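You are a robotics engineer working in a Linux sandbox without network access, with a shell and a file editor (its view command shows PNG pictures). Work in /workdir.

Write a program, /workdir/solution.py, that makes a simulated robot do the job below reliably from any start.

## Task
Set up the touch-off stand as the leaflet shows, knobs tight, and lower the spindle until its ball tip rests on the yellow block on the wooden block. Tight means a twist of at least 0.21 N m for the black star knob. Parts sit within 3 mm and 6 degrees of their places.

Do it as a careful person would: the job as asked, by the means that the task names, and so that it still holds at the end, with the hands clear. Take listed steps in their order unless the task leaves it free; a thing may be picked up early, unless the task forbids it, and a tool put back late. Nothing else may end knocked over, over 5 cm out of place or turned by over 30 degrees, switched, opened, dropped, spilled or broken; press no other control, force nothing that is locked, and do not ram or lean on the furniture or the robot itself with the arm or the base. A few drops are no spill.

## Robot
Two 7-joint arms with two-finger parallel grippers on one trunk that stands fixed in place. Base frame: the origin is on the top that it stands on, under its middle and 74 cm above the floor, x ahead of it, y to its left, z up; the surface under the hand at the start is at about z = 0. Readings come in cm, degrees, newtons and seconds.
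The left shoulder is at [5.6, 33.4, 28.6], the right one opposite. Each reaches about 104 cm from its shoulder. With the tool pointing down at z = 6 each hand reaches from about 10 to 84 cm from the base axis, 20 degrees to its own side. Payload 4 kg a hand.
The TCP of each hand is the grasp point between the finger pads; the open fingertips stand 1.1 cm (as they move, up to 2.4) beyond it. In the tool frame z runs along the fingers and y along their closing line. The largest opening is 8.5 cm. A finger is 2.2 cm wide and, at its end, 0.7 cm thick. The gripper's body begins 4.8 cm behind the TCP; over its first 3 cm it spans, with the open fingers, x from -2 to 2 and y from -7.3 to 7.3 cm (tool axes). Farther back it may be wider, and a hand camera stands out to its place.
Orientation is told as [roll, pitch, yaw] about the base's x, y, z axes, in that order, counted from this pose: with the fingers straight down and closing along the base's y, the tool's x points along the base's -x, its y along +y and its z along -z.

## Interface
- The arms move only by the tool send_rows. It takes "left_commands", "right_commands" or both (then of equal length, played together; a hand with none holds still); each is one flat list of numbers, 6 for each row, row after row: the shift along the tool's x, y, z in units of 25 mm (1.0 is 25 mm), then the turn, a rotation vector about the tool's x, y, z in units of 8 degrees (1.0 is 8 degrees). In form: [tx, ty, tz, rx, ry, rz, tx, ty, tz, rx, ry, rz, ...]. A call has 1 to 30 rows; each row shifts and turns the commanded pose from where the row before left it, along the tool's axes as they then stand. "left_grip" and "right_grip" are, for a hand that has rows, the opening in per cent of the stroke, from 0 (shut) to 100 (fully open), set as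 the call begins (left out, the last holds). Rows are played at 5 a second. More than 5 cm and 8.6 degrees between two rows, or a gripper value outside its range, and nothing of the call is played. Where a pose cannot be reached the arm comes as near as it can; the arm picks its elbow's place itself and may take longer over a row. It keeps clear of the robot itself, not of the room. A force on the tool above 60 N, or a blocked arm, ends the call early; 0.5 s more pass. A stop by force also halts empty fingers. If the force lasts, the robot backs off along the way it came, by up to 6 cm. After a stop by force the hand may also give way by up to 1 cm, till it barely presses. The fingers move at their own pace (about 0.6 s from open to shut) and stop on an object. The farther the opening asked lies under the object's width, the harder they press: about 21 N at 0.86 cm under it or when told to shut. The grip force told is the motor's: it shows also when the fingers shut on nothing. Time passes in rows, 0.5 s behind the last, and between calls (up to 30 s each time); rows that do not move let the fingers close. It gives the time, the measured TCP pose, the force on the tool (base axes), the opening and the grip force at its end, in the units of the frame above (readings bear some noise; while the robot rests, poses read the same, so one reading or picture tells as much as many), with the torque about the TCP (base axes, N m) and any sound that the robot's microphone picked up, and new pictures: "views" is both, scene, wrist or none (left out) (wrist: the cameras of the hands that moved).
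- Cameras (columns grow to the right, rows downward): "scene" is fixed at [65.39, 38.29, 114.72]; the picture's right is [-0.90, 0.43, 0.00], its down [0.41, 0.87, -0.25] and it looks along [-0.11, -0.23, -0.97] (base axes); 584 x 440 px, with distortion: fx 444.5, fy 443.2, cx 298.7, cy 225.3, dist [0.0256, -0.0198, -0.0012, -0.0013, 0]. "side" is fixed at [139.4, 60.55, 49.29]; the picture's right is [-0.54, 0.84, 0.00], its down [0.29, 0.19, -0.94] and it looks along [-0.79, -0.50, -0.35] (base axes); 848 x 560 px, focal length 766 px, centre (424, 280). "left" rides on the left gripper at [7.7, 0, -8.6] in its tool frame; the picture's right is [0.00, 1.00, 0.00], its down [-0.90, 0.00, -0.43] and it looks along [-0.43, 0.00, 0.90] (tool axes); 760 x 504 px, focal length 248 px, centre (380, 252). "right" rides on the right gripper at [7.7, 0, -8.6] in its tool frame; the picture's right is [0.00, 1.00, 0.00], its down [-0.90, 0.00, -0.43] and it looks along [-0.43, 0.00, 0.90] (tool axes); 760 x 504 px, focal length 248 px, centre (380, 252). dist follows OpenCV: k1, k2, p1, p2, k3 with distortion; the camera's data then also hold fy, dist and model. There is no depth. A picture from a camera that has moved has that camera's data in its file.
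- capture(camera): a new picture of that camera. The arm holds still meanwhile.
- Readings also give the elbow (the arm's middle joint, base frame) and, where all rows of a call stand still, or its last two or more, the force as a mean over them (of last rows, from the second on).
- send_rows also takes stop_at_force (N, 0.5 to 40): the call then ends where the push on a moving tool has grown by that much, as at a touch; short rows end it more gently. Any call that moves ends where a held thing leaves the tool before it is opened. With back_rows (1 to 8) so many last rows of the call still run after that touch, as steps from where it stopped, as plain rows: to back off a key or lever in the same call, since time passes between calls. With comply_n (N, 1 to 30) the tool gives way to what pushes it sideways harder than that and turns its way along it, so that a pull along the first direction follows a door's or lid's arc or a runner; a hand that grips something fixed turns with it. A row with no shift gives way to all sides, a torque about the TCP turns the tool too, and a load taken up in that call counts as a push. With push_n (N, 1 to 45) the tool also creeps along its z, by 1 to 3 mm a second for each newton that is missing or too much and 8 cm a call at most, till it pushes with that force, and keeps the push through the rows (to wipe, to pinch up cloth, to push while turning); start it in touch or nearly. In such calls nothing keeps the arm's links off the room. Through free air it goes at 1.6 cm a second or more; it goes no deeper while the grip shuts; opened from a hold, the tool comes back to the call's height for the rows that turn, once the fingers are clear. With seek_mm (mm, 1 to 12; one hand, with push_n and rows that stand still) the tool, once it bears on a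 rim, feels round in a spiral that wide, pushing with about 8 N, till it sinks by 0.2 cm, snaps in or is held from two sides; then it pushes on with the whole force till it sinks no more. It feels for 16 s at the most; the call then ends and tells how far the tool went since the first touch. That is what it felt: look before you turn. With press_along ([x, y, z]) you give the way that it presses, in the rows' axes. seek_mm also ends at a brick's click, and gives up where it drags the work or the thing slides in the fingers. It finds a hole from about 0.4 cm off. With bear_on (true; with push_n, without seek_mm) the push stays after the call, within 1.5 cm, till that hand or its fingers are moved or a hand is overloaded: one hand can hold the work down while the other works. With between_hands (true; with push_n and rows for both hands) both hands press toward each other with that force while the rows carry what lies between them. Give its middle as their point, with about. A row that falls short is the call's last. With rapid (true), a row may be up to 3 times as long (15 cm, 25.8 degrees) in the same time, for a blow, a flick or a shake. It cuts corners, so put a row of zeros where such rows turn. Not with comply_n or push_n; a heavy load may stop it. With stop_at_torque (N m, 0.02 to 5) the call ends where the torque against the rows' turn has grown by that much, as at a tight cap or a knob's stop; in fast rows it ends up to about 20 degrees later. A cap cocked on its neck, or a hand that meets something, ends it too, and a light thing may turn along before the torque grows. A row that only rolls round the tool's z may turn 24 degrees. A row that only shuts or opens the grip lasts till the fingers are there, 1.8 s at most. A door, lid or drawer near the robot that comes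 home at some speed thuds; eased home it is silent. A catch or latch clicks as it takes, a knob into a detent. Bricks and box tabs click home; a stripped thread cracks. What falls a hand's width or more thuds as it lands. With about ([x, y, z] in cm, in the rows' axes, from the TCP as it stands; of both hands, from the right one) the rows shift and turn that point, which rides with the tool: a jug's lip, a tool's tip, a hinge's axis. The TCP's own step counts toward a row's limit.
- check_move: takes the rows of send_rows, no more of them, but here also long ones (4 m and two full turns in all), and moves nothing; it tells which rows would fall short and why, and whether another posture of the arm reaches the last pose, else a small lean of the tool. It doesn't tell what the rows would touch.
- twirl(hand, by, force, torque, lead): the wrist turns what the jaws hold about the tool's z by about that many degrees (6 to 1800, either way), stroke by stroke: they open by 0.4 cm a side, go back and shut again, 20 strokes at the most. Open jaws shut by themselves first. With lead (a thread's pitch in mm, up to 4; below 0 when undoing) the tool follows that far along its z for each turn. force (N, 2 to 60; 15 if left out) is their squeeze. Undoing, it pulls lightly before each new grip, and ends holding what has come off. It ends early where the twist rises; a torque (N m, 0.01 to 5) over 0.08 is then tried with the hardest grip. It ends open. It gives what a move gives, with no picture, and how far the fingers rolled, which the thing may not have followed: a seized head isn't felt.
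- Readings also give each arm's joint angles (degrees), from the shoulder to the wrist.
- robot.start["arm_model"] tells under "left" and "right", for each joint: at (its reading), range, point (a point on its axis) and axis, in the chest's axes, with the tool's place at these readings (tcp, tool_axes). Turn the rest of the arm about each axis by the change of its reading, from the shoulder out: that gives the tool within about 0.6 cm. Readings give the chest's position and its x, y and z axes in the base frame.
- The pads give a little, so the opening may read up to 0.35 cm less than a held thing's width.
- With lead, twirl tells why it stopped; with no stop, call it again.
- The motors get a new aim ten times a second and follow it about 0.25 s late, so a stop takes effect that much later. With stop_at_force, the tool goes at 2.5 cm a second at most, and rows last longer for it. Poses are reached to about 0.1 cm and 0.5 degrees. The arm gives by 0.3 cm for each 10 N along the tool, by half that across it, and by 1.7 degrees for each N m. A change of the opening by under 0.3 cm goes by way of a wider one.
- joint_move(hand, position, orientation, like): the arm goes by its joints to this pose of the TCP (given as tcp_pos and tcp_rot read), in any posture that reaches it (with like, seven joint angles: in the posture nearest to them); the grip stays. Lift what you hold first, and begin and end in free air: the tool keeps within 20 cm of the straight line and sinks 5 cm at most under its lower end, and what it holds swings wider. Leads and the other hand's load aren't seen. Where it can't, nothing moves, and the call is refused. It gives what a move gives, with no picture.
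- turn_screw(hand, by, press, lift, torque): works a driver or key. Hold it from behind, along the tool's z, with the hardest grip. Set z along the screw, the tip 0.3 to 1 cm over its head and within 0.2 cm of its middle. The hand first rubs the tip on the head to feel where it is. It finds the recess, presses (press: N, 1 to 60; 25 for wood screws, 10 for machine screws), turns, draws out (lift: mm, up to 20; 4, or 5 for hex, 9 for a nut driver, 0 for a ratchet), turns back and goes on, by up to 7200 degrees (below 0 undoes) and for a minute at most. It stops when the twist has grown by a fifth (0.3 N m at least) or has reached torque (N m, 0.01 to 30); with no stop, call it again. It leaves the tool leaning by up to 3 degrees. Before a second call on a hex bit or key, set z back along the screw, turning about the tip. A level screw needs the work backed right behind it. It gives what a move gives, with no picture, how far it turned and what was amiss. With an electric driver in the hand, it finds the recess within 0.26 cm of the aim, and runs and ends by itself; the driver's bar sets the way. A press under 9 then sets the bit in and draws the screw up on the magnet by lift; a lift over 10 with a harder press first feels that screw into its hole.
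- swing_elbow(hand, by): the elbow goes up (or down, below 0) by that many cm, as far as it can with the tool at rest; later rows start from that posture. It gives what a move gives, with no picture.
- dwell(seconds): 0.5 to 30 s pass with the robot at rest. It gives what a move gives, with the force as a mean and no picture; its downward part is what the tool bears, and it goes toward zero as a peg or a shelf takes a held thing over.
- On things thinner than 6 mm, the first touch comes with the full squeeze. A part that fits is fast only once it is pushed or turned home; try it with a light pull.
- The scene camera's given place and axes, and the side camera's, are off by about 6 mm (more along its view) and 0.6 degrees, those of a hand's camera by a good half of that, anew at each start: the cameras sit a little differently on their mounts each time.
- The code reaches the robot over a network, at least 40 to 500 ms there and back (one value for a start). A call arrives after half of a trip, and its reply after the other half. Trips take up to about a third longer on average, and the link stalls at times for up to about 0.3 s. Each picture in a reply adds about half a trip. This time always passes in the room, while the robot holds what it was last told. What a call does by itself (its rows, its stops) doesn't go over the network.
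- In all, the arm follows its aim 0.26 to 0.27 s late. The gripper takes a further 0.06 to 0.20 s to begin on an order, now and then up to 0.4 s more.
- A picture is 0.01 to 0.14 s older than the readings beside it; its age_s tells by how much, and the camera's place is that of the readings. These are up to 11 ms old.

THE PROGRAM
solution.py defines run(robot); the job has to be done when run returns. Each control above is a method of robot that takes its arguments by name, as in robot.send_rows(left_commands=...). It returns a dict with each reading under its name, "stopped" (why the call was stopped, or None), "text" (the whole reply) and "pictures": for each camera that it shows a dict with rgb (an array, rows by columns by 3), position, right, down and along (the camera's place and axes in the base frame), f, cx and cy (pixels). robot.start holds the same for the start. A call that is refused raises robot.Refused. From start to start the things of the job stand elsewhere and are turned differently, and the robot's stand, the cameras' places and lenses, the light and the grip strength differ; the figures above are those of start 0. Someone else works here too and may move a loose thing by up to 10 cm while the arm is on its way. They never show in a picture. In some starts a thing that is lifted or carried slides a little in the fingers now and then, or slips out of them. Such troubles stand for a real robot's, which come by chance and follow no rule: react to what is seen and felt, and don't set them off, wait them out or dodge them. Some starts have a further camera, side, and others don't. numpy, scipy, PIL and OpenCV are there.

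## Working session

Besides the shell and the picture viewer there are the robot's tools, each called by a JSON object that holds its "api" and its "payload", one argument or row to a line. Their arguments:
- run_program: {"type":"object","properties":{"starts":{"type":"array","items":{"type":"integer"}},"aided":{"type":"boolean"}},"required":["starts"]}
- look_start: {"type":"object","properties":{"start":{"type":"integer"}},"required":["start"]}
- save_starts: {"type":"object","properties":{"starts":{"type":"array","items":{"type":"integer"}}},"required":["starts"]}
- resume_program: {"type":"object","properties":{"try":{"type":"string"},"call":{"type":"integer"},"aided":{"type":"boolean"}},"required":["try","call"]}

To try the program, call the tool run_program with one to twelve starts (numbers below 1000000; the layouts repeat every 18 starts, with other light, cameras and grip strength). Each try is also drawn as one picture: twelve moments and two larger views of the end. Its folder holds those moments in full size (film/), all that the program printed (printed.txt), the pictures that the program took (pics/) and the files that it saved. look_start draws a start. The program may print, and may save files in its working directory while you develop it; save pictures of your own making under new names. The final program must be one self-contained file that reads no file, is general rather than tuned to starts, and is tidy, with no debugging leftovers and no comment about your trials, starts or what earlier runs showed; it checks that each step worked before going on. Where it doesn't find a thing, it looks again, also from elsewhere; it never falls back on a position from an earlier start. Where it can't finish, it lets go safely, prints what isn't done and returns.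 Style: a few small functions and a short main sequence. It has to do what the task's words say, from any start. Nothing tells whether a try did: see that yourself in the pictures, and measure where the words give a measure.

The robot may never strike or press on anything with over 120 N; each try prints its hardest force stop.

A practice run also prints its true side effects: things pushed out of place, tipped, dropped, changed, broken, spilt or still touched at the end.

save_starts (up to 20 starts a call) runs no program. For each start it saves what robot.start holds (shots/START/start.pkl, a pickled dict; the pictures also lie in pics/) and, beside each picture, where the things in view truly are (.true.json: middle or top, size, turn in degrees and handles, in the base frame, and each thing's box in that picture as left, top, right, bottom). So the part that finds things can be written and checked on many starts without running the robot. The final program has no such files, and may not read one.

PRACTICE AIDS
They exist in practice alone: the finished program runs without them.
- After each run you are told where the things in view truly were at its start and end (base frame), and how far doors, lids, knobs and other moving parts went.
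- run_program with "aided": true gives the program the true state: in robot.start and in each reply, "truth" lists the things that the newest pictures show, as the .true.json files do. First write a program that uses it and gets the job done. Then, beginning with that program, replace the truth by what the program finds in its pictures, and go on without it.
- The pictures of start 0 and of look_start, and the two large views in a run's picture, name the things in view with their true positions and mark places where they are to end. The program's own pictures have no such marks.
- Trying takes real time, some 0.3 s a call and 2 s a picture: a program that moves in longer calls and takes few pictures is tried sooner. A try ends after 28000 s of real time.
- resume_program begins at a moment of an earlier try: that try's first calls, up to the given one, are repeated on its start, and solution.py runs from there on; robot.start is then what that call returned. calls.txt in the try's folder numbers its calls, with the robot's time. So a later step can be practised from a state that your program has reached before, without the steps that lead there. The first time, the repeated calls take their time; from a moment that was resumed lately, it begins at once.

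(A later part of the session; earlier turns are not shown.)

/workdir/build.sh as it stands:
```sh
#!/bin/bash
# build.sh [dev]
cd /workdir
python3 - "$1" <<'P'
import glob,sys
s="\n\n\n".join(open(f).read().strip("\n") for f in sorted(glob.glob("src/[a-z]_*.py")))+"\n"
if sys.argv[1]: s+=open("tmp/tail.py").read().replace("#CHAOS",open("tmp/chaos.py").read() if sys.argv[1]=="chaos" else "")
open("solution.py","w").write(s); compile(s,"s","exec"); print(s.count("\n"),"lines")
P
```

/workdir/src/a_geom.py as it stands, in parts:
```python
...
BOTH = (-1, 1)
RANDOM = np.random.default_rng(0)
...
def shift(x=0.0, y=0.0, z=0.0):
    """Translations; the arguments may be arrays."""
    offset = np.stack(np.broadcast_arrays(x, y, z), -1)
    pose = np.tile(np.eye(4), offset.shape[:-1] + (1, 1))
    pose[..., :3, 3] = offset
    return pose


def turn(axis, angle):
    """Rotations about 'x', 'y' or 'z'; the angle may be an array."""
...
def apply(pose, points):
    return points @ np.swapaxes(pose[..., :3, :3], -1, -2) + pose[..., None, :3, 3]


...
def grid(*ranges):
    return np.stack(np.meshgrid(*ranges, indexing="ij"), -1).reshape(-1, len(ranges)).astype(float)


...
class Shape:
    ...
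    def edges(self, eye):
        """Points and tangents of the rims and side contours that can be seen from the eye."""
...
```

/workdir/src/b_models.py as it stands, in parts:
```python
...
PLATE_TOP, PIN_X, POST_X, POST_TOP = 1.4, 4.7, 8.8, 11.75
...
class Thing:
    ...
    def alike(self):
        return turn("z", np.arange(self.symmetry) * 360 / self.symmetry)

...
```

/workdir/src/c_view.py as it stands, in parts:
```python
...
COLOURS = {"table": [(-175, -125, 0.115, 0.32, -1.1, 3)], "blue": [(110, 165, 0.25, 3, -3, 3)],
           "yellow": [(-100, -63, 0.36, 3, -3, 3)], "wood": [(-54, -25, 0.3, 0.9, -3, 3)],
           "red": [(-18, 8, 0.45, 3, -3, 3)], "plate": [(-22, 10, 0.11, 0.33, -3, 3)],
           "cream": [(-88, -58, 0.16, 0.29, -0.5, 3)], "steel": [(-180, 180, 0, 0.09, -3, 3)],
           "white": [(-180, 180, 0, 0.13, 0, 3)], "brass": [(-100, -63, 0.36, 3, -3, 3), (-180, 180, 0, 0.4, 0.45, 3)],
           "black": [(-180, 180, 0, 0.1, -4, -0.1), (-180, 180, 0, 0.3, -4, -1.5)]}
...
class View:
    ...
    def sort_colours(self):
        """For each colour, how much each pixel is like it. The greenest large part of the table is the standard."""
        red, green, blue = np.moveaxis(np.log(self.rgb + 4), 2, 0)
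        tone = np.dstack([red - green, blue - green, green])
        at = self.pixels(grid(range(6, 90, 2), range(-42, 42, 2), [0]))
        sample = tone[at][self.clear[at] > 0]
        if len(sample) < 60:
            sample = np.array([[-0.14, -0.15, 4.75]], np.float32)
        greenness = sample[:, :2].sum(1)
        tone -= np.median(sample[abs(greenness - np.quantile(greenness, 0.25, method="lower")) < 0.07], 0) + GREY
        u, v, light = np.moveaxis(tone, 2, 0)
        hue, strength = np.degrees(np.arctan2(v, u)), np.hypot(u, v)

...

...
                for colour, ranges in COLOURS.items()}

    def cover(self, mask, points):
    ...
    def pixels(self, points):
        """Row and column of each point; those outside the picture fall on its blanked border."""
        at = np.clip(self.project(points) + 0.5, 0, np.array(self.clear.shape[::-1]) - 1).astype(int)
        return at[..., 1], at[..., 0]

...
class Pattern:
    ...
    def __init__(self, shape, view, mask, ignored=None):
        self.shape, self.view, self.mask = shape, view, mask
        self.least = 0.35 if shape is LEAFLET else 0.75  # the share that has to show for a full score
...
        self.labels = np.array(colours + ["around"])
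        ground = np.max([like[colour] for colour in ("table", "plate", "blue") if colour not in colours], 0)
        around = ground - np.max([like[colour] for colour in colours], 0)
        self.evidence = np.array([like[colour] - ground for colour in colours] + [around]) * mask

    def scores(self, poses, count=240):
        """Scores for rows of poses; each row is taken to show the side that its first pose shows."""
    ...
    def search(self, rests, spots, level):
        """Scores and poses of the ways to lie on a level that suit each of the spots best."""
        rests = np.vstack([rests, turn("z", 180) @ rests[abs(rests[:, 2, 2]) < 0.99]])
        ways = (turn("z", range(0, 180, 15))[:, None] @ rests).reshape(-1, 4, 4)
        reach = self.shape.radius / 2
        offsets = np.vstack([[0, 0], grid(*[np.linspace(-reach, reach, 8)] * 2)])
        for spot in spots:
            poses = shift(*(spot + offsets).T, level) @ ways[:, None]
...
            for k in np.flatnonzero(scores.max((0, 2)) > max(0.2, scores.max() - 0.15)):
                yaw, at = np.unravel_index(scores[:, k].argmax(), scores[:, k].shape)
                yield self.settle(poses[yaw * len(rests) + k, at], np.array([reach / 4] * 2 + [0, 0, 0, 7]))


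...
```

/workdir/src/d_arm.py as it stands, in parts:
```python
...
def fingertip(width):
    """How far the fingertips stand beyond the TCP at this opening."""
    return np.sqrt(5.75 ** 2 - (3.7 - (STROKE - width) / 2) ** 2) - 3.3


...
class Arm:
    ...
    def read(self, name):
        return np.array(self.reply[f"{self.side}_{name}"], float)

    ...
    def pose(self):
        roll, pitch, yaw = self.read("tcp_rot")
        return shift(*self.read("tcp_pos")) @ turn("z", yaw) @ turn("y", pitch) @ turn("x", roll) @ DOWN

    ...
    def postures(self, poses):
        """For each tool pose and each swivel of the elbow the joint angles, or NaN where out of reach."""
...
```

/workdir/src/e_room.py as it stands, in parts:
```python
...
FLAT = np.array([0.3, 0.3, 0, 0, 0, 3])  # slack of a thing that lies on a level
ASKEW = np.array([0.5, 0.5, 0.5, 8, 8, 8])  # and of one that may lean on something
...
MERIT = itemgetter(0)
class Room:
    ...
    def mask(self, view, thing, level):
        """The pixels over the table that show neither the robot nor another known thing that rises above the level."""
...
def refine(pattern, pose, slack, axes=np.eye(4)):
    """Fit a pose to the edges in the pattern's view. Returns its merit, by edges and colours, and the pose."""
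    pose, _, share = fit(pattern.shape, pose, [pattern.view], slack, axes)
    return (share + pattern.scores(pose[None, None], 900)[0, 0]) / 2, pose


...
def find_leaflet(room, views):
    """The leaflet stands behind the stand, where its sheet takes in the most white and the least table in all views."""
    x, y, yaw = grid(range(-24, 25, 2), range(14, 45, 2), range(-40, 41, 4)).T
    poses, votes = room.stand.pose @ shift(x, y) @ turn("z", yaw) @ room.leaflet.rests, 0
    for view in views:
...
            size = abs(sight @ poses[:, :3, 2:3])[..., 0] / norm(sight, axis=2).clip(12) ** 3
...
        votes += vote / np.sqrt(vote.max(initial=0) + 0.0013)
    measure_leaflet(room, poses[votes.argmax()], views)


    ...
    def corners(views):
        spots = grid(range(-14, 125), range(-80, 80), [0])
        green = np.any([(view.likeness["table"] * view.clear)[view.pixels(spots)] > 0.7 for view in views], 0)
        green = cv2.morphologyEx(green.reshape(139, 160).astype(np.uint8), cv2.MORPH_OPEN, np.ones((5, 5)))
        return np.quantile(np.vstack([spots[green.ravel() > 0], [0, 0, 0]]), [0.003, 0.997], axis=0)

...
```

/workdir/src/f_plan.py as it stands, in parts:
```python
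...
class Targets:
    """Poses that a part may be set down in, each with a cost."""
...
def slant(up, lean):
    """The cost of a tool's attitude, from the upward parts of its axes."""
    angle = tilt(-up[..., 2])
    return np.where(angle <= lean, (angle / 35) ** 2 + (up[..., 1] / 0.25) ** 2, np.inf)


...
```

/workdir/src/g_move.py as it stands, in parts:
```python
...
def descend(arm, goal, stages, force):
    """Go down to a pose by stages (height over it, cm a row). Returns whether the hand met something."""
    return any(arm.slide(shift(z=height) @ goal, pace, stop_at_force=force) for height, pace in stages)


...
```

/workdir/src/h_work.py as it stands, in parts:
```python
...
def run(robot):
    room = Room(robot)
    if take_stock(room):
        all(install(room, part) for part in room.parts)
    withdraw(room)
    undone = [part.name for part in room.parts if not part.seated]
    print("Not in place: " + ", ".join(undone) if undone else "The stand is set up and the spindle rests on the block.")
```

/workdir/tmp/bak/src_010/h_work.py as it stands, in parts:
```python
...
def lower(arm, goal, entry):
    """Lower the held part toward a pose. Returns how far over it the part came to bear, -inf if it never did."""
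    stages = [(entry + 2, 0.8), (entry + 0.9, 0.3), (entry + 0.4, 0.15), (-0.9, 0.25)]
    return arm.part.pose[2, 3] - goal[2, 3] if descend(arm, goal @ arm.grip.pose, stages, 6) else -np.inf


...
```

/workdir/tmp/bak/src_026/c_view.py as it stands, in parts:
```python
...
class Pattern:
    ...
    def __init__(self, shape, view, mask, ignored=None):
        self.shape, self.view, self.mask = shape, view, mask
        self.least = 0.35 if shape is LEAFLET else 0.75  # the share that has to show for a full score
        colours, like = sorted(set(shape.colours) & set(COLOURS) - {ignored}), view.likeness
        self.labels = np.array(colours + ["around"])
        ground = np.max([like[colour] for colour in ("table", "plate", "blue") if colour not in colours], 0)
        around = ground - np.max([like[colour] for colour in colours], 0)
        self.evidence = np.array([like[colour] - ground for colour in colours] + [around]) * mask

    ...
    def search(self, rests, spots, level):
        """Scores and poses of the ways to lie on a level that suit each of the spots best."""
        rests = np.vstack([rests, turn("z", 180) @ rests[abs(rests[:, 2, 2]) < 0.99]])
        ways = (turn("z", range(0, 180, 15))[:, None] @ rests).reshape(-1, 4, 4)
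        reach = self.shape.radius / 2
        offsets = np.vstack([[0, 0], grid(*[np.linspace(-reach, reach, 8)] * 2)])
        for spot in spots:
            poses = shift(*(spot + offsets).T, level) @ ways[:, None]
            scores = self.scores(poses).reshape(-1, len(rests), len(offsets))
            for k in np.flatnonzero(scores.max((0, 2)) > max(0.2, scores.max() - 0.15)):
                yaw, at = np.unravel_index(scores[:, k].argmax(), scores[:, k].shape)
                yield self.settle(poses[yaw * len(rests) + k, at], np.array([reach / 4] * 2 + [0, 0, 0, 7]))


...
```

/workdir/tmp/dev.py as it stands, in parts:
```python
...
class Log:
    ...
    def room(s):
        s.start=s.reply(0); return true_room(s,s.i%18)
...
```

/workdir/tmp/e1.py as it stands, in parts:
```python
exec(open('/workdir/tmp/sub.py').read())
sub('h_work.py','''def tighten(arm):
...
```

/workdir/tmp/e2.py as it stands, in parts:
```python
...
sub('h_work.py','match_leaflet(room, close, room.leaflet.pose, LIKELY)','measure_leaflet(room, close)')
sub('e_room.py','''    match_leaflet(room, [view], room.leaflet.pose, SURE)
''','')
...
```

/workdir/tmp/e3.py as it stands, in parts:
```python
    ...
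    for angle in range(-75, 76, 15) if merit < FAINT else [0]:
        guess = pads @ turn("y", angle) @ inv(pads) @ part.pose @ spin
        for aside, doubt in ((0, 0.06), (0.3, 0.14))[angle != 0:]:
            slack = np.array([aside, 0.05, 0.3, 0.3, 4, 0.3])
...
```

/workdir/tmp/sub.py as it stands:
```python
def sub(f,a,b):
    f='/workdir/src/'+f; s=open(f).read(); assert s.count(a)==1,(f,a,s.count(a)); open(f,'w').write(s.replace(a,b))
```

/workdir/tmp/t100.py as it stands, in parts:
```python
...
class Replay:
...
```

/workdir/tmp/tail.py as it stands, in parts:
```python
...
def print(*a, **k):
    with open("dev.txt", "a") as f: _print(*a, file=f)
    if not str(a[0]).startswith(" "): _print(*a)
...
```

```bash
cd /workdir; export OMP_NUM_THREADS=1 OPENBLAS_NUM_THREADS=1; python3 - <<'E'
exec(open('tmp/sub.py').read())
sub('e_room.py','''    x, y, yaw = grid(range(-24, 25, 2), range(14, 45, 2), range(-40, 41, 4)).T
    poses, votes = room.stand.pose @ shift(x, y) @ turn("z", yaw) @ room.leaflet.rests, 0
    sheet = apply(poses, grid(np.linspace(-20, 20, 15), np.linspace(-14, 14, 11), [0]))
    for view in views:
        white = (view.likeness["white"] - view.likeness["table"]) * room.mask(view, room.leaflet, 0)
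        sight = view.pose[:3, 3] - sheet
        size = abs(sight @ poses[:, :3, 2:3])[..., 0] / norm(sight, axis=2).clip(12) ** 3
        vote = (white[view.pixels(sheet)] * size).sum(1)
        votes += vote / np.sqrt(vote.max(initial=0) + 0.0013)
''','''    x, y, yaw = grid(range(-24, 25, 2), range(14, 45, 2), range(-40, 41, 4)).T
    poses, votes = room.stand.pose @ shift(x, y) @ turn("z", yaw) @ room.leaflet.rests, 0
    for view in views:
        white, vote = (view.likeness["white"] - view.likeness["table"]) * room.mask(view, room.leaflet, 0), 0
        for height in np.linspace(-14, 14, 11):
            line = apply(poses, grid(np.linspace(-20, 20, 15), [height], [0]))
            sight = view.pose[:3, 3] - line
            size = abs(sight @ poses[:, :3, 2:3])[..., 0] / norm(sight, axis=2).clip(12) ** 3
            vote += (white[view.pixels(line)] * size).sum(1)
        votes += vote / np.sqrt(vote.max(initial=0) + 0.0013)
''')
sub('c_view.py','''        u, v, light = np.moveaxis(tone, 2, 0)
        hue, strength = np.degrees(np.arctan2(v, u)), np.hypot(u, v)
        return {colour: np.max([1 - abs(hue - hue.clip(h0, h1)) * strength / 3.5 - abs(light - light.clip(l0, l1)) / 0.35
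                                - abs(strength - strength.clip(s0, s1)) / (0.05 + s0 / 4)
                                for h0, h1, s0, s1, l0, l1 in ranges], 0, initial=0) for colour, ranges in COLOURS.items()}
''','''        u, v, light = np.moveaxis(tone, 2, 0)
        hue, strength = np.degrees(np.arctan2(v, u)), np.hypot(u, v)

        def like(h0, h1, s0, s1, l0, l1):
            return (1 - abs(hue - hue.clip(h0, h1)) * strength / 3.5 - abs(light - light.clip(l0, l1)) / 0.35
                    - abs(strength - strength.clip(s0, s1)) / (0.05 + s0 / 4))

        return {colour: np.max([like(*limits) for limits in ranges], 0, initial=0).astype(np.float16)
                for colour, ranges in COLOURS.items()}
''')
sub('c_view.py','''        colours, like = sorted(set(shape.colours) & set(COLOURS) - {ignored}), view.likeness
''','''        colours = sorted(set(shape.colours) & set(COLOURS) - {ignored})
        like = {colour: view.likeness[colour].astype(np.float32) for colour in {*colours, "table", "plate", "blue"}}
''')
sub('c_view.py','''            scores = self.scores(poses).reshape(-1, len(rests), len(offsets))
''','''            scores = np.vstack([self.scores(some) for some in np.split(poses, 4)]).reshape(-1, len(rests), len(offsets))
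''')
E
time python3 tmp/t100.py 026_start211 70 & time python3 tmp/t100.py 026_start208 70; wait
```

```text
after import 86.73046875 86.73046875
70 {'ALL': 163, 'take_stock': 158, 'route': 75, 'choose_grip': 44, 'cheapest': 43, 'assess': 43, '__init__': 40, 'clearance': 37, 'look': 33, 'gauge': 33, 'find': 31, 'study': 27, 'grips_at': 25, 'scores': 22, 'hidden': 19, 'free_places': 18, 'find_leaflet': 16, 'fit': 6, 'measure_table': 3, 'postures': 2, 'space': 0, 'search': 0} 178.04296875 276.3359375
after import 86.7421875 86.7421875
71 {'ALL': 163, 'take_stock': 158, 'route': 75, 'choose_grip': 47, 'cheapest': 46, 'assess': 46, '__init__': 40, 'clearance': 39, 'look': 33, 'gauge': 33, 'find': 31, 'study': 27, 'grips_at': 25, 'scores': 22, 'find_leaflet': 16, 'fit': 6, 'hidden': 5, 'measure_table': 3, 'postures': 2, 'search': 0} 160.578125 276.328125
real	0m27.298s
user	0m26.783s
sys	0m0.208s

real	0m28.316s
user	0m28.051s
sys	0m0.172s
```

```bash
cd /workdir; awk 'length>120 {print FILENAME":"FNR": "$0}' src/*.py
```

```text
src/a_geom.py:100:     """A solid made of prisms, painted in their order. A 'hole' is cut out; an 'any' prism has no set colour or edges."""
src/b_models.py:84:         return misled + 0.03 * tumbled + 0.07 * (at[2] > POST_TOP) + np.clip(norm((at - self.last)[:2]) / 300 - 0.06, 0, 0.12)
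src/d_arm.py:57:         """The hand's balls, their margins eased by so much. With a part that it lowers all the way, its shut tips too."""
src/e_room.py:145:         merit, pose = max([(merit, pose)] + [refine(pattern, pose @ spin, FLAT) for spin in part.alike()[1:4]], key=MERIT)
src/e_room.py:200:     edge = max(*corners(views[:2]) @ behind, *room.table @ behind - 3, *(arm.shoulder @ behind + 9 for arm in room.arms))
src/f_plan.py:4: PADS = ((0, 1.2, 0), (0, 0.85, 0.15), (0, 0.5, 0.5), (-0.6, 0.5, 1.5), (0.6, 0.5, 1.5))  # contact across, up a pad; cost
src/f_plan.py:47:     guess = targets.costs[:, None] + costs + slant(np.einsum("ti,gij->tgj", targets.poses[:, 2], grips)[..., :3], targets.lean)
src/f_plan.py:70:     pads = grid(np.linspace(-1.1, 1.1, 9), np.multiply(BOTH, width / 2 + 0.3), fingertip(width) - np.arange(0, 3.7, 0.25))
src/f_plan.py:82:     """How ill spots on the table suit a part: it needs room there, and to be in easy reach of an arm that can seat it."""
src/f_plan.py:101:     again = sum(np.exp(-norm((poses - old)[:, :3, 3], axis=1) / 15) * (poses[:, :3, 2] @ old[:3, 2]).clip(0) for old in part.laid)
src/g_move.py:56:     targets = Targets(None, shift(*point) @ shift(x, y) @ turn("z", yaw), np.hypot(x, y) / 7 + RANDOM.random(len(x)), rise=0)
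src/h_work.py:62:     merit, spin = max(((refine(pattern, part.pose @ spin, np.r_[ASKEW[:5] / 50, whirl])[0], spin) for spin in spins), key=MERIT)
src/h_work.py:67:         guess, slack = pads @ turn("y", angle) @ inv(pads) @ part.pose @ spin, np.array([aside, 0.05, down, 0.3, 4, whirl])
src/h_work.py:92:     return descend(arm, goal @ arm.grip.pose, [(entry + 2, 0.8), (entry + 0.9, 0.3), (entry + 0.4, 0.15), (-0.9, 0.25)], 6)
src/h_work.py:226:                 plans.append((costs[way] + extra[best], arm, postures[best], *poses[[0, -1], best], reach[way] * ways[way]))
src/h_work.py:294:     """Repeat a step until it works; a picture or a plan that makes no sense fails it too. Returns its result, or None."""
```

```bash
cd /workdir; export OMP_NUM_THREADS=1 OPENBLAS_NUM_THREADS=1; sed -n 72,90p src/b_models.py; python3 - <<'E'
exec(open('tmp/sub.py').read())
sub('a_geom.py','''"""A solid made of prisms, painted in their order. A 'hole' is cut out; an 'any' prism has no set colour or edges."""''',
 '''"""A solid of prisms, painted in their order. A 'hole' is cut out; an 'any' prism has no set colour or edges."""''')
sub('b_models.py','''        return misled + 0.03 * tumbled + 0.07 * (at[2] > POST_TOP) + np.clip(norm((at - self.last)[:2]) / 300 - 0.06, 0, 0.12)''',
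'''        strayed = np.clip(norm((at - self.last)[:2]) / 300 - 0.06, 0, 0.12)
        return misled + 0.03 * tumbled + 0.07 * (at[2] > POST_TOP) + strayed''')
sub('d_arm.py','''"""The hand's balls, their margins eased by so much. With a part that it lowers all the way, its shut tips too."""''',
 '''"""The hand's balls, their margins eased so much. With a part that it lowers all the way, its shut tips too."""''')
sub('e_room.py','''        merit, pose = max([(merit, pose)] + [refine(pattern, pose @ spin, FLAT) for spin in part.alike()[1:4]], key=MERIT)''',
'''        spun = [refine(pattern, pose @ spin, FLAT) for spin in part.alike()[1:4]]
        merit, pose = max([(merit, pose), *spun], key=MERIT)''')
sub('e_room.py','''    edge = max(*corners(views[:2]) @ behind, *room.table @ behind - 3, *(arm.shoulder @ behind + 9 for arm in room.arms))''',
'''    shoulders = np.array([arm.shoulder for arm in room.arms])
    edge = max(*corners(views[:2]) @ behind, *room.table @ behind - 3, *shoulders @ behind + 9)''')
sub('f_plan.py','''# contact across, up a pad; cost''','''# across, up a pad; cost''')
sub('f_plan.py','''    guess = targets.costs[:, None] + costs + slant(np.einsum("ti,gij->tgj", targets.poses[:, 2], grips)[..., :3], targets.lean)''',
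'''    up = np.einsum("ti,gij->tgj", targets.poses[:, 2], grips)[..., :3]
    guess = targets.costs[:, None] + costs + slant(up, targets.lean)''')
sub('f_plan.py','''    pads = grid(np.linspace(-1.1, 1.1, 9), np.multiply(BOTH, width / 2 + 0.3), fingertip(width) - np.arange(0, 3.7, 0.25))''',
'''    along = fingertip(width) - np.arange(0, 3.7, 0.25)
    pads = grid(np.linspace(-1.1, 1.1, 9), np.multiply(BOTH, width / 2 + 0.3), along)''')
sub('f_plan.py','''"""How ill spots on the table suit a part: it needs room there, and to be in easy reach of an arm that can seat it."""''',
 '''"""How ill spots on the table suit a part: it needs room, and to be in easy reach of an arm that can seat it."""''')
sub('f_plan.py','''(poses[:, :3, 2] @ old[:3, 2]).clip(0) for old in part.laid)''','''(poses[:, :3, 2] @ old[:3, 2]).clip(0)
                for old in part.laid)''')
sub('g_move.py','''    targets = Targets(None, shift(*point) @ shift(x, y) @ turn("z", yaw), np.hypot(x, y) / 7 + RANDOM.random(len(x)), rise=0)''',
'''    aims = shift(*point) @ shift(x, y) @ turn("z", yaw)
    targets = Targets(None, aims, np.hypot(x, y) / 7 + RANDOM.random(len(x)), rise=0)''')
sub('h_work.py','''    merit, spin = max(((refine(pattern, part.pose @ spin, np.r_[ASKEW[:5] / 50, whirl])[0], spin) for spin in spins), key=MERIT)''',
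'''    firm = np.r_[ASKEW[:5] / 50, whirl]
    merit, spin = max(((refine(pattern, part.pose @ spin, firm)[0], spin) for spin in spins), key=MERIT)''')
sub('h_work.py','''        guess, slack = pads @ turn("y", angle) @ inv(pads) @ part.pose @ spin, np.array([aside, 0.05, down, 0.3, 4, whirl])''',
'''        guess = pads @ turn("y", angle) @ inv(pads) @ part.pose @ spin
        slack = np.array([aside, 0.05, down, 0.3, 4, whirl])''')
sub('h_work.py','''    return descend(arm, goal @ arm.grip.pose, [(entry + 2, 0.8), (entry + 0.9, 0.3), (entry + 0.4, 0.15), (-0.9, 0.25)], 6)''',
'''    stages = [(entry + 2, 0.8), (entry + 0.9, 0.3), (entry + 0.4, 0.15), (-0.9, 0.25)]
    return descend(arm, goal @ arm.grip.pose, stages, 6)''')
sub('h_work.py','''                plans.append((costs[way] + extra[best], arm, postures[best], *poses[[0, -1], best], reach[way] * ways[way]))''',
'''                push = reach[way] * ways[way]
                plans.append((costs[way] + extra[best], arm, postures[best], *poses[[0, -1], best], push))''')
sub('h_work.py','''"""Repeat a step until it works; a picture or a plan that makes no sense fails it too. Returns its result, or None."""''',
 '''"""Repeat a step until it works; a picture or plan that makes no sense fails it too. Returns its result or None."""''')
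E
awk 'length>120 {print FILENAME":"FNR": "$0}' src/*.py
cat > tmp/t101.py <<'E'
import sys; sys.argv=sys.argv[:1]+sys.argv[1:]
__name__='x'
exec(open('/workdir/tmp/t100.py').read())
class Cmp(Replay):
    worst=0
    def __getattr__(s,name):
        f=Replay.__getattr__(s,name)
        def g(**k):
            r=f(**k); old=s.g.L[s.k][1]
            if name=='joint_move':
                d=abs(np.array(k['position'])-old['position']).max()
                if d>.05: print('call',s.k,'differs by',round(d,2))
            return r
        return g
r=Cmp(sys.argv[1],int(sys.argv[2]))
try: run(r)
except KeyboardInterrupt: pass
print('replayed',r.k,'of',len(r.g.L),rss('VmHWM'))
E
time python3 tmp/t101.py 026_start211 700 & time python3 tmp/t101.py 026_start214 700; wait
```

```text
    def dismiss(self):
        """Lose the thing, and be wary of seeing it at this place again."""
        self.missed.append(self.middle())
        self.lose()

    def doubt(self, pose):
        """How much less a sighting counts if it is an unusual one, or one that has misled before."""
        at, tumbled = self.middle(pose), pose[2, :3] @ self.rests[0, 2, :3] < 0.7
        misled = 0.15 * sum(norm(at - spot) < 3 for spot in self.missed)
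        if self.last is None:
            return misled + 0.1 * tumbled
        return misled + 0.03 * tumbled + 0.07 * (at[2] > POST_TOP) + np.clip(norm((at - self.last)[:2]) / 300 - 0.06, 0, 0.12)

    def alike(self):
        return turn("z", np.arange(self.symmetry) * 360 / self.symmetry)

    def nearest(self, pose, wanted):
        """Of the poses that look like this one, the nearest to the wanted one."""
The stand is set up and the spindle rests on the block.
replayed 176 of 177 274.375
the yellow block left the fingers
the yellow block is not where it seemed to be
the yellow block is not where it seemed to be
the yellow block is not where it seemed to be
the yellow block needs another grip
the yellow block needs another grip
the second knob left the fingers
The stand is set up and the spindle rests on the block.
replayed 329 of 330 375.25
real	0m33.656s
user	0m33.238s
sys	0m0.200s

real	1m40.656s
user	2m12.190s
sys	0m1.355s
```

```bash
cd /workdir; ./build.sh; cp solution.py tmp/bak/final_027.py; rm -rf tmp/bak/src_027; cp -r src tmp/bak/src_027; grep -c "development" solution.py
```

```text
1536 lines
0
```

{"api": "run_program", "payload": {
  "starts": [220,221,222,223,224,225,226,227,228,229,230,231]
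}}

```text
start 220: the program ran to its end; ended at 872 s after 207 calls; force stops 0; side effects: none; picture: runs/027_start220/film.png
truly, at the start (base frame, cm): small wooden block middle [31.0, -11.7, 2.1], turned 106.0 degrees; yellow setting block middle [24.7, 5.5, 1.2], turned 166.0 degrees; blue bridge middle [38.0, -28.0, 0.8], turned 11.0 degrees; brass guide bushing middle [93.8, 4.6, 1.6], turned 70.0 degrees; bench spindle middle [73.3, -31.7, 1.8], turned 44.0 degrees; black star knob middle [96.3, -2.9, 1.2], turned -145.0 degrees; black star knob middle [65.7, -20.3, 1.2], turned -151.0 degrees; touch-off leaflet middle [55.4, 19.1, 13.3], turned 17.0 degrees
truly, at the end (base frame, cm): small wooden block middle [60.1, -9.5, 3.5], turned 180.0 degrees; yellow setting block middle [60.1, -9.4, 6.2], turned -180.0 degrees; blue bridge middle [60.0, -9.5, 12.6], turned 0.0 degrees; brass guide bushing middle [60.0, -9.6, 12.8], turned 73.0 degrees; bench spindle middle [60.0, -9.5, 13.8], turned 135.0 degrees; black star knob middle [68.8, -9.5, 14.6], turned -40.0 degrees; black star knob middle [51.2, -9.5, 14.6], turned -114.0 degrees
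the bushing did not come home
The stand is set up and the spindle rests on the block.

start 221: the program ran to its end; ended at 845 s after 229 calls; force stops 0; side effects: none; picture: runs/027_start221/film.png
truly, at the start (base frame, cm): small wooden block middle [34.3, -23.3, 2.1], turned -157.0 degrees; yellow setting block middle [24.6, -33.3, 1.2], turned -11.0 degrees; blue bridge middle [18.9, -7.2, 0.8], turned 2.0 degrees; brass guide bushing middle [64.2, 1.7, 1.6], turned -126.0 degrees; bench spindle middle [52.4, -22.1, 1.8], turned 60.0 degrees; black star knob middle [74.2, 0.2, 1.2], turned -159.0 degrees; black star knob middle [94.2, -7.2, 1.2], turned -51.0 degrees; touch-off leaflet middle [44.4, 21.2, 13.3], turned 4.0 degrees
truly, at the end (base frame, cm): small wooden block middle [50.1, -9.6, 3.5], turned -180.0 degrees; yellow setting block middle [50.1, -9.6, 6.2], turned 1.0 degrees; blue bridge middle [50.0, -9.5, 12.6], turned 0.0 degrees; brass guide bushing middle [50.0, -9.5, 12.8], turned -126.0 degrees; bench spindle middle [50.0, -9.6, 13.8], turned -46.0 degrees; black star knob middle [41.2, -9.5, 14.6], turned -119.0 degrees; black star knob middle [58.8, -9.5, 14.6], turned 30.0 degrees
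the spindle left the fingers
The stand is set up and the spindle rests on the block.

start 222: the program ran to its end; ended at 1009 s after 331 calls; force stops 0; side effects: none; picture: runs/027_start222/film.png
truly, at the start (base frame, cm): small wooden block middle [52.4, -22.2, 2.1], turned 168.0 degrees; yellow setting block middle [38.4, -21.4, 1.2], turned -90.0 degrees; blue bridge middle [22.9, -23.6, 0.8], turned -106.0 degrees; brass guide bushing middle [40.7, -5.8, 1.6], turned -32.0 degrees; bench spindle middle [76.7, -1.6, 1.8], turned -147.0 degrees; black star knob middle [72.9, -22.1, 1.2], turned 172.0 degrees; black star knob middle [63.5, -22.0, 1.2], turned -31.0 degrees; touch-off leaflet middle [53.0, 17.4, 13.3], turned -1.0 degrees
truly, at the end (base frame, cm): small wooden block middle [60.1, -9.6, 3.5], turned -180.0 degrees; yellow setting block middle [60.0, -9.5, 6.2], turned 1.0 degrees; blue bridge middle [60.0, -9.5, 12.6], turned 180.0 degrees; brass guide bushing middle [40.7, -5.8, 1.6], turned -32.0 degrees; bench spindle middle [76.7, -1.6, 1.8], turned -147.0 degrees; black star knob middle [72.9, -22.1, 1.2], turned 172.0 degrees; black star knob middle [48.5, -6.8, 2.6], turned 143.0 degrees
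the bridge left the fingers
the first knob left the fingers
the first knob needs another grip
the first knob is not where it seemed to be
the first knob is not where it seemed to be
the first knob is hard to find
the first knob is not where it seemed to be
the first knob is hard to find
Not in place: first knob, second knob, bushing, spindle

start 223: the program ran to its end; ended at 791 s after 201 calls; force stops 0; side effects: none; picture: runs/027_start223/film.png
truly, at the start (base frame, cm): small wooden block middle [67.4, 18.6, 2.1], turned -100.0 degrees; yellow setting block middle [70.0, 32.8, 1.2], turned 139.0 degrees; blue bridge middle [90.6, 4.0, 0.8], turned 130.0 degrees; brass guide bushing middle [19.2, -0.9, 1.6], turned 118.0 degrees; bench spindle middle [54.6, 20.1, 1.8], turned 146.0 degrees; black star knob middle [16.0, 13.4, 1.2], turned 85.0 degrees; black star knob middle [39.4, -0.5, 1.2], turned -14.0 degrees; touch-off leaflet middle [56.3, -14.2, 13.3], turned 179.0 degrees
truly, at the end (base frame, cm): small wooden block middle [49.9, 9.5, 3.5], turned -180.0 degrees; yellow setting block middle [49.9, 9.4, 6.2], turned -179.0 degrees; blue bridge middle [50.0, 9.5, 12.6], turned 180.0 degrees; brass guide bushing middle [50.0, 9.6, 12.8], turned -171.0 degrees; bench spindle middle [50.0, 9.6, 13.8], turned 17.0 degrees; black star knob middle [41.2, 9.5, 14.6], turned 72.0 degrees; black star knob middle [58.8, 9.5, 14.6], turned 29.0 degrees
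the spindle left the fingers
the left arm was stopped on its way
the bridge needs another grip
The stand is set up and the spindle rests on the block.

start 224: the program ran to its end; ended at 1113 s after 354 calls; force stops 0; side effects: none; picture: runs/027_start224/film.png
truly, at the start (base frame, cm): small wooden block middle [68.1, -22.8, 2.1], turned 4.0 degrees; yellow setting block middle [22.2, -18.6, 1.2], turned -1.0 degrees; blue bridge middle [37.8, -15.3, 0.8], turned 123.0 degrees; brass guide bushing middle [92.3, -6.5, 1.6], turned 163.0 degrees; bench spindle middle [62.1, 6.0, 1.8], turned 65.0 degrees; black star knob middle [83.7, -4.2, 1.2], turned 34.0 degrees; black star knob middle [67.0, 7.2, 1.5], turned -152.0 degrees; touch-off leaflet middle [64.2, 19.1, 13.3], turned -9.0 degrees
truly, at the end (base frame, cm): small wooden block middle [60.1, -9.5, 3.5], turned 0.0 degrees; yellow setting block middle [60.1, -9.6, 6.2], turned 0.0 degrees; blue bridge middle [60.0, -9.5, 12.6], turned 180.0 degrees; brass guide bushing middle [60.1, -9.5, 12.8], turned 105.0 degrees; bench spindle middle [60.1, -9.6, 13.8], turned 93.0 degrees; black star knob middle [51.2, -9.5, 14.6], turned -7.0 degrees; black star knob middle [68.8, -9.5, 14.6], turned 119.0 degrees
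the first knob left the fingers
the second knob left the fingers
the bushing left the fingers
the bushing left the fingers
the bushing left the fingers
the bushing left the fingers
the bushing left the fingers
The stand is set up and the spindle rests on the block.

start 225: the program ran to its end; ended at 939 s after 250 calls; force stops 0; side effects: none; picture: runs/027_start225/film.png
truly, at the start (base frame, cm): small wooden block middle [35.5, 52.1, 2.1], turned -149.0 degrees; yellow setting block middle [16.3, 43.1, 1.2], turned -134.0 degrees; blue bridge middle [27.4, 28.1, 0.8], turned -164.0 degrees; brass guide bushing middle [9.7, -4.2, 1.6], turned -166.0 degrees; bench spindle middle [38.2, 1.6, 1.8], turned -141.0 degrees; black star knob middle [28.6, -15.9, 1.2], turned -147.0 degrees; black star knob middle [34.2, -22.9, 1.2], turned -142.0 degrees; touch-off leaflet middle [55.7, 7.8, 13.3], turned -82.0 degrees
truly, at the end (base frame, cm): small wooden block middle [25.5, 5.0, 3.5], turned 90.0 degrees; yellow setting block middle [25.5, 5.0, 6.2], turned -89.0 degrees; blue bridge middle [25.5, 5.0, 12.6], turned -90.0 degrees; brass guide bushing middle [25.5, 5.1, 12.8], turned 159.0 degrees; bench spindle middle [25.5, 5.1, 13.8], turned -109.0 degrees; black star knob middle [25.5, 13.8, 14.6], turned -150.0 degrees; black star knob middle [25.5, -3.8, 14.6], turned -22.0 degrees
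the wooden block left the fingers
the second knob left the fingers
The stand is set up and the spindle rests on the block.

start 226: the program ran to its end; ended at 773 s after 199 calls; force stops 0; side effects: none; picture: runs/027_start226/film.png
truly, at the start (base frame, cm): small wooden block middle [66.4, 24.3, 2.1], turned 29.0 degrees; yellow setting block middle [80.6, 23.6, 1.2], turned -111.0 degrees; blue bridge middle [91.8, 6.7, 0.8], turned 68.0 degrees; brass guide bushing middle [18.1, 11.7, 1.6], turned -120.0 degrees; bench spindle middle [38.2, 22.5, 1.8], turned -149.0 degrees; black star knob middle [26.6, 1.9, 1.2], turned -68.0 degrees; black star knob middle [9.8, 7.8, 1.2], turned 106.0 degrees; touch-off leaflet middle [43.9, -20.6, 13.3], turned 169.0 degrees
truly, at the end (base frame, cm): small wooden block middle [50.0, 9.5, 3.5], turned 0.0 degrees; yellow setting block middle [50.0, 9.5, 6.2], turned -180.0 degrees; blue bridge middle [50.0, 9.5, 12.6], turned 0.0 degrees; brass guide bushing middle [50.0, 9.5, 12.8], turned -159.0 degrees; bench spindle middle [49.9, 9.5, 13.8], turned -119.0 degrees; black star knob middle [58.8, 9.5, 14.6], turned 22.0 degrees; black star knob middle [41.2, 9.5, 14.6], turned 30.0 degrees
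the fingers missed the yellow block
The stand is set up and the spindle rests on the block.

start 227: the program ran to its end; ended at 822 s after 200 calls; force stops 0; side effects: none; picture: runs/027_start227/film.png
truly, at the start (base frame, cm): small wooden block middle [22.5, 6.3, 2.1], turned 159.0 degrees; yellow setting block middle [6.7, 9.6, 1.2], turned 32.0 degrees; blue bridge middle [44.1, 14.3, 0.8], turned 0.0 degrees; brass guide bushing middle [17.5, -49.2, 1.6], turned -18.0 degrees; bench spindle middle [14.5, -14.7, 1.8], turned -135.0 degrees; black star knob middle [34.5, -40.4, 1.2], turned 173.0 degrees; black star knob middle [37.9, -19.0, 1.2], turned -31.0 degrees; touch-off leaflet middle [54.8, -18.3, 13.3], turned -94.0 degrees
truly, at the end (base frame, cm): small wooden block middle [25.5, -15.0, 3.5], turned 90.0 degrees; yellow setting block middle [25.5, -15.0, 6.2], turned 90.0 degrees; blue bridge middle [25.5, -15.1, 12.6], turned -90.0 degrees; brass guide bushing middle [25.5, -15.0, 12.8], turned 95.0 degrees; bench spindle middle [25.5, -15.0, 13.8], turned -69.0 degrees; black star knob middle [25.5, -6.2, 14.6], turned -54.0 degrees; black star knob middle [25.5, -23.8, 14.6], turned -38.0 degrees
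the yellow block left the fingers
the yellow block left the fingers
The stand is set up and the spindle rests on the block.

start 228: the program ran to its end; ended at 1245 s after 393 calls; force stops 0; side effects: none; picture: runs/027_start228/film.png
truly, at the start (base frame, cm): small wooden block middle [72.5, 25.1, 2.1], turned 117.0 degrees; yellow setting block middle [74.6, 11.8, 1.2], turned -25.0 degrees; blue bridge middle [88.4, -0.1, 0.8], turned -67.0 degrees; brass guide bushing middle [17.6, -1.7, 1.6], turned -17.0 degrees; bench spindle middle [13.3, 15.6, 1.8], turned -113.0 degrees; black star knob middle [31.4, -6.3, 1.2], turned 36.0 degrees; black star knob middle [25.6, 5.4, 1.2], turned -99.0 degrees; touch-off leaflet middle [55.5, -20.2, 13.3], turned 179.0 degrees
truly, at the end (base frame, cm): small wooden block middle [50.1, 9.5, 3.5], turned 180.0 degrees; yellow setting block middle [50.1, 9.5, 6.2], turned 1.0 degrees; blue bridge middle [50.0, 9.5, 12.6], turned 0.0 degrees; brass guide bushing middle [50.0, 9.4, 12.8], turned 47.0 degrees; bench spindle middle [108.8, -18.5, 1.8], turned -35.0 degrees; black star knob middle [58.8, 9.5, 14.6], turned 108.0 degrees; black star knob middle [41.2, 9.5, 14.6], turned -66.0 degrees
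the spindle left the fingers
the spindle is not where it seemed to be
the spindle cannot be got at as it lies
the spindle cannot be got at as it lies
the spindle cannot be got at as it lies
the spindle is not where it seemed to be
the spindle is hard to find
the spindle is not where it seemed to be
the spindle is hard to find
Not in place: spindle

start 229: the program ran to its end; ended at 811 s after 197 calls; force stops 0; side effects: none; picture: runs/027_start229/film.png
truly, at the start (base frame, cm): small wooden block middle [22.6, 33.1, 2.1], turned -35.0 degrees; yellow setting block middle [24.5, 44.1, 1.2], turned 141.0 degrees; blue bridge middle [39.5, 44.2, 0.8], turned 72.0 degrees; brass guide bushing middle [11.9, 1.1, 1.6], turned 145.0 degrees; bench spindle middle [8.4, 15.6, 1.8], turned 93.0 degrees; black star knob middle [36.7, -19.2, 1.2], turned 104.0 degrees; black star knob middle [15.0, -8.2, 1.2], turned -32.0 degrees; touch-off leaflet middle [48.8, 9.5, 13.3], turned -87.0 degrees
truly, at the end (base frame, cm): small wooden block middle [25.5, 10.0, 3.5], turned -90.0 degrees; yellow setting block middle [25.6, 9.9, 6.2], turned 90.0 degrees; blue bridge middle [25.5, 10.0, 12.6], turned -90.0 degrees; brass guide bushing middle [25.6, 10.0, 12.8], turned -170.0 degrees; bench spindle middle [25.6, 10.0, 13.8], turned 175.0 degrees; black star knob middle [25.5, 1.2, 14.6], turned 78.0 degrees; black star knob middle [25.5, 18.8, 14.6], turned 44.0 degrees
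the fingers missed the second knob
The stand is set up and the spindle rests on the block.

start 230: the program ran to its end; ended at 895 s after 250 calls; force stops 0; side effects: none; picture: runs/027_start230/film.png
truly, at the start (base frame, cm): small wooden block middle [6.8, 13.0, 2.1], turned 163.0 degrees; yellow setting block middle [19.6, 16.5, 1.2], turned 14.0 degrees; blue bridge middle [36.2, 28.9, 0.8], turned -24.0 degrees; brass guide bushing middle [34.8, -40.8, 1.6], turned -125.0 degrees; bench spindle middle [37.3, -22.4, 1.8], turned 138.0 degrees; black star knob middle [13.8, -1.4, 1.2], turned 141.0 degrees; black star knob middle [25.3, -41.7, 1.2], turned 144.0 degrees; touch-off leaflet middle [52.5, -2.4, 13.3], turned -96.0 degrees
truly, at the end (base frame, cm): small wooden block middle [25.5, -4.9, 3.5], turned 90.0 degrees; yellow setting block middle [25.5, -4.9, 6.2], turned -90.0 degrees; blue bridge middle [25.5, -5.0, 12.6], turned -90.0 degrees; brass guide bushing middle [25.6, -5.0, 12.8], turned -34.0 degrees; bench spindle middle [25.6, -4.9, 13.8], turned 107.0 degrees; black star knob middle [25.5, 3.8, 14.6], turned 115.0 degrees; black star knob middle [25.5, -13.8, 14.6], turned -24.0 degrees
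the wooden block is not in its seat
the first knob left the fingers
the right arm was stopped on its way
The stand is set up and the spindle rests on the block.

start 231: the program ran to its end; ended at 901 s after 269 calls; force stops 0; side effects: none; picture: runs/027_start231/film.png
truly, at the start (base frame, cm): small wooden block middle [20.7, 54.0, 2.1], turned 7.0 degrees; yellow setting block middle [14.6, 21.4, 1.2], turned -162.0 degrees; blue bridge middle [29.6, 34.0, 0.8], turned 112.0 degrees; brass guide bushing middle [36.1, 6.2, 1.6], turned 81.0 degrees; bench spindle middle [19.9, -29.9, 1.8], turned 128.0 degrees; black star knob middle [14.3, -14.6, 1.2], turned 150.0 degrees; black star knob middle [29.5, -32.6, 1.2], turned -173.0 degrees; touch-off leaflet middle [51.9, 3.7, 13.3], turned -93.0 degrees
truly, at the end (base frame, cm): small wooden block middle [25.5, 5.0, 3.5], turned 90.0 degrees; yellow setting block middle [25.5, 5.1, 6.2], turned -90.0 degrees; blue bridge middle [25.5, 5.0, 12.6], turned 90.0 degrees; brass guide bushing middle [25.5, 4.9, 12.8], turned 50.0 degrees; bench spindle middle [25.5, 5.0, 13.8], turned -176.0 degrees; black star knob middle [25.5, 13.8, 14.6], turned 156.0 degrees; black star knob middle [25.5, -3.8, 14.6], turned -113.0 degrees
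the wooden block is not in its seat
the yellow block left the fingers
the fingers missed the bushing
The stand is set up and the spindle rests on the block.
```

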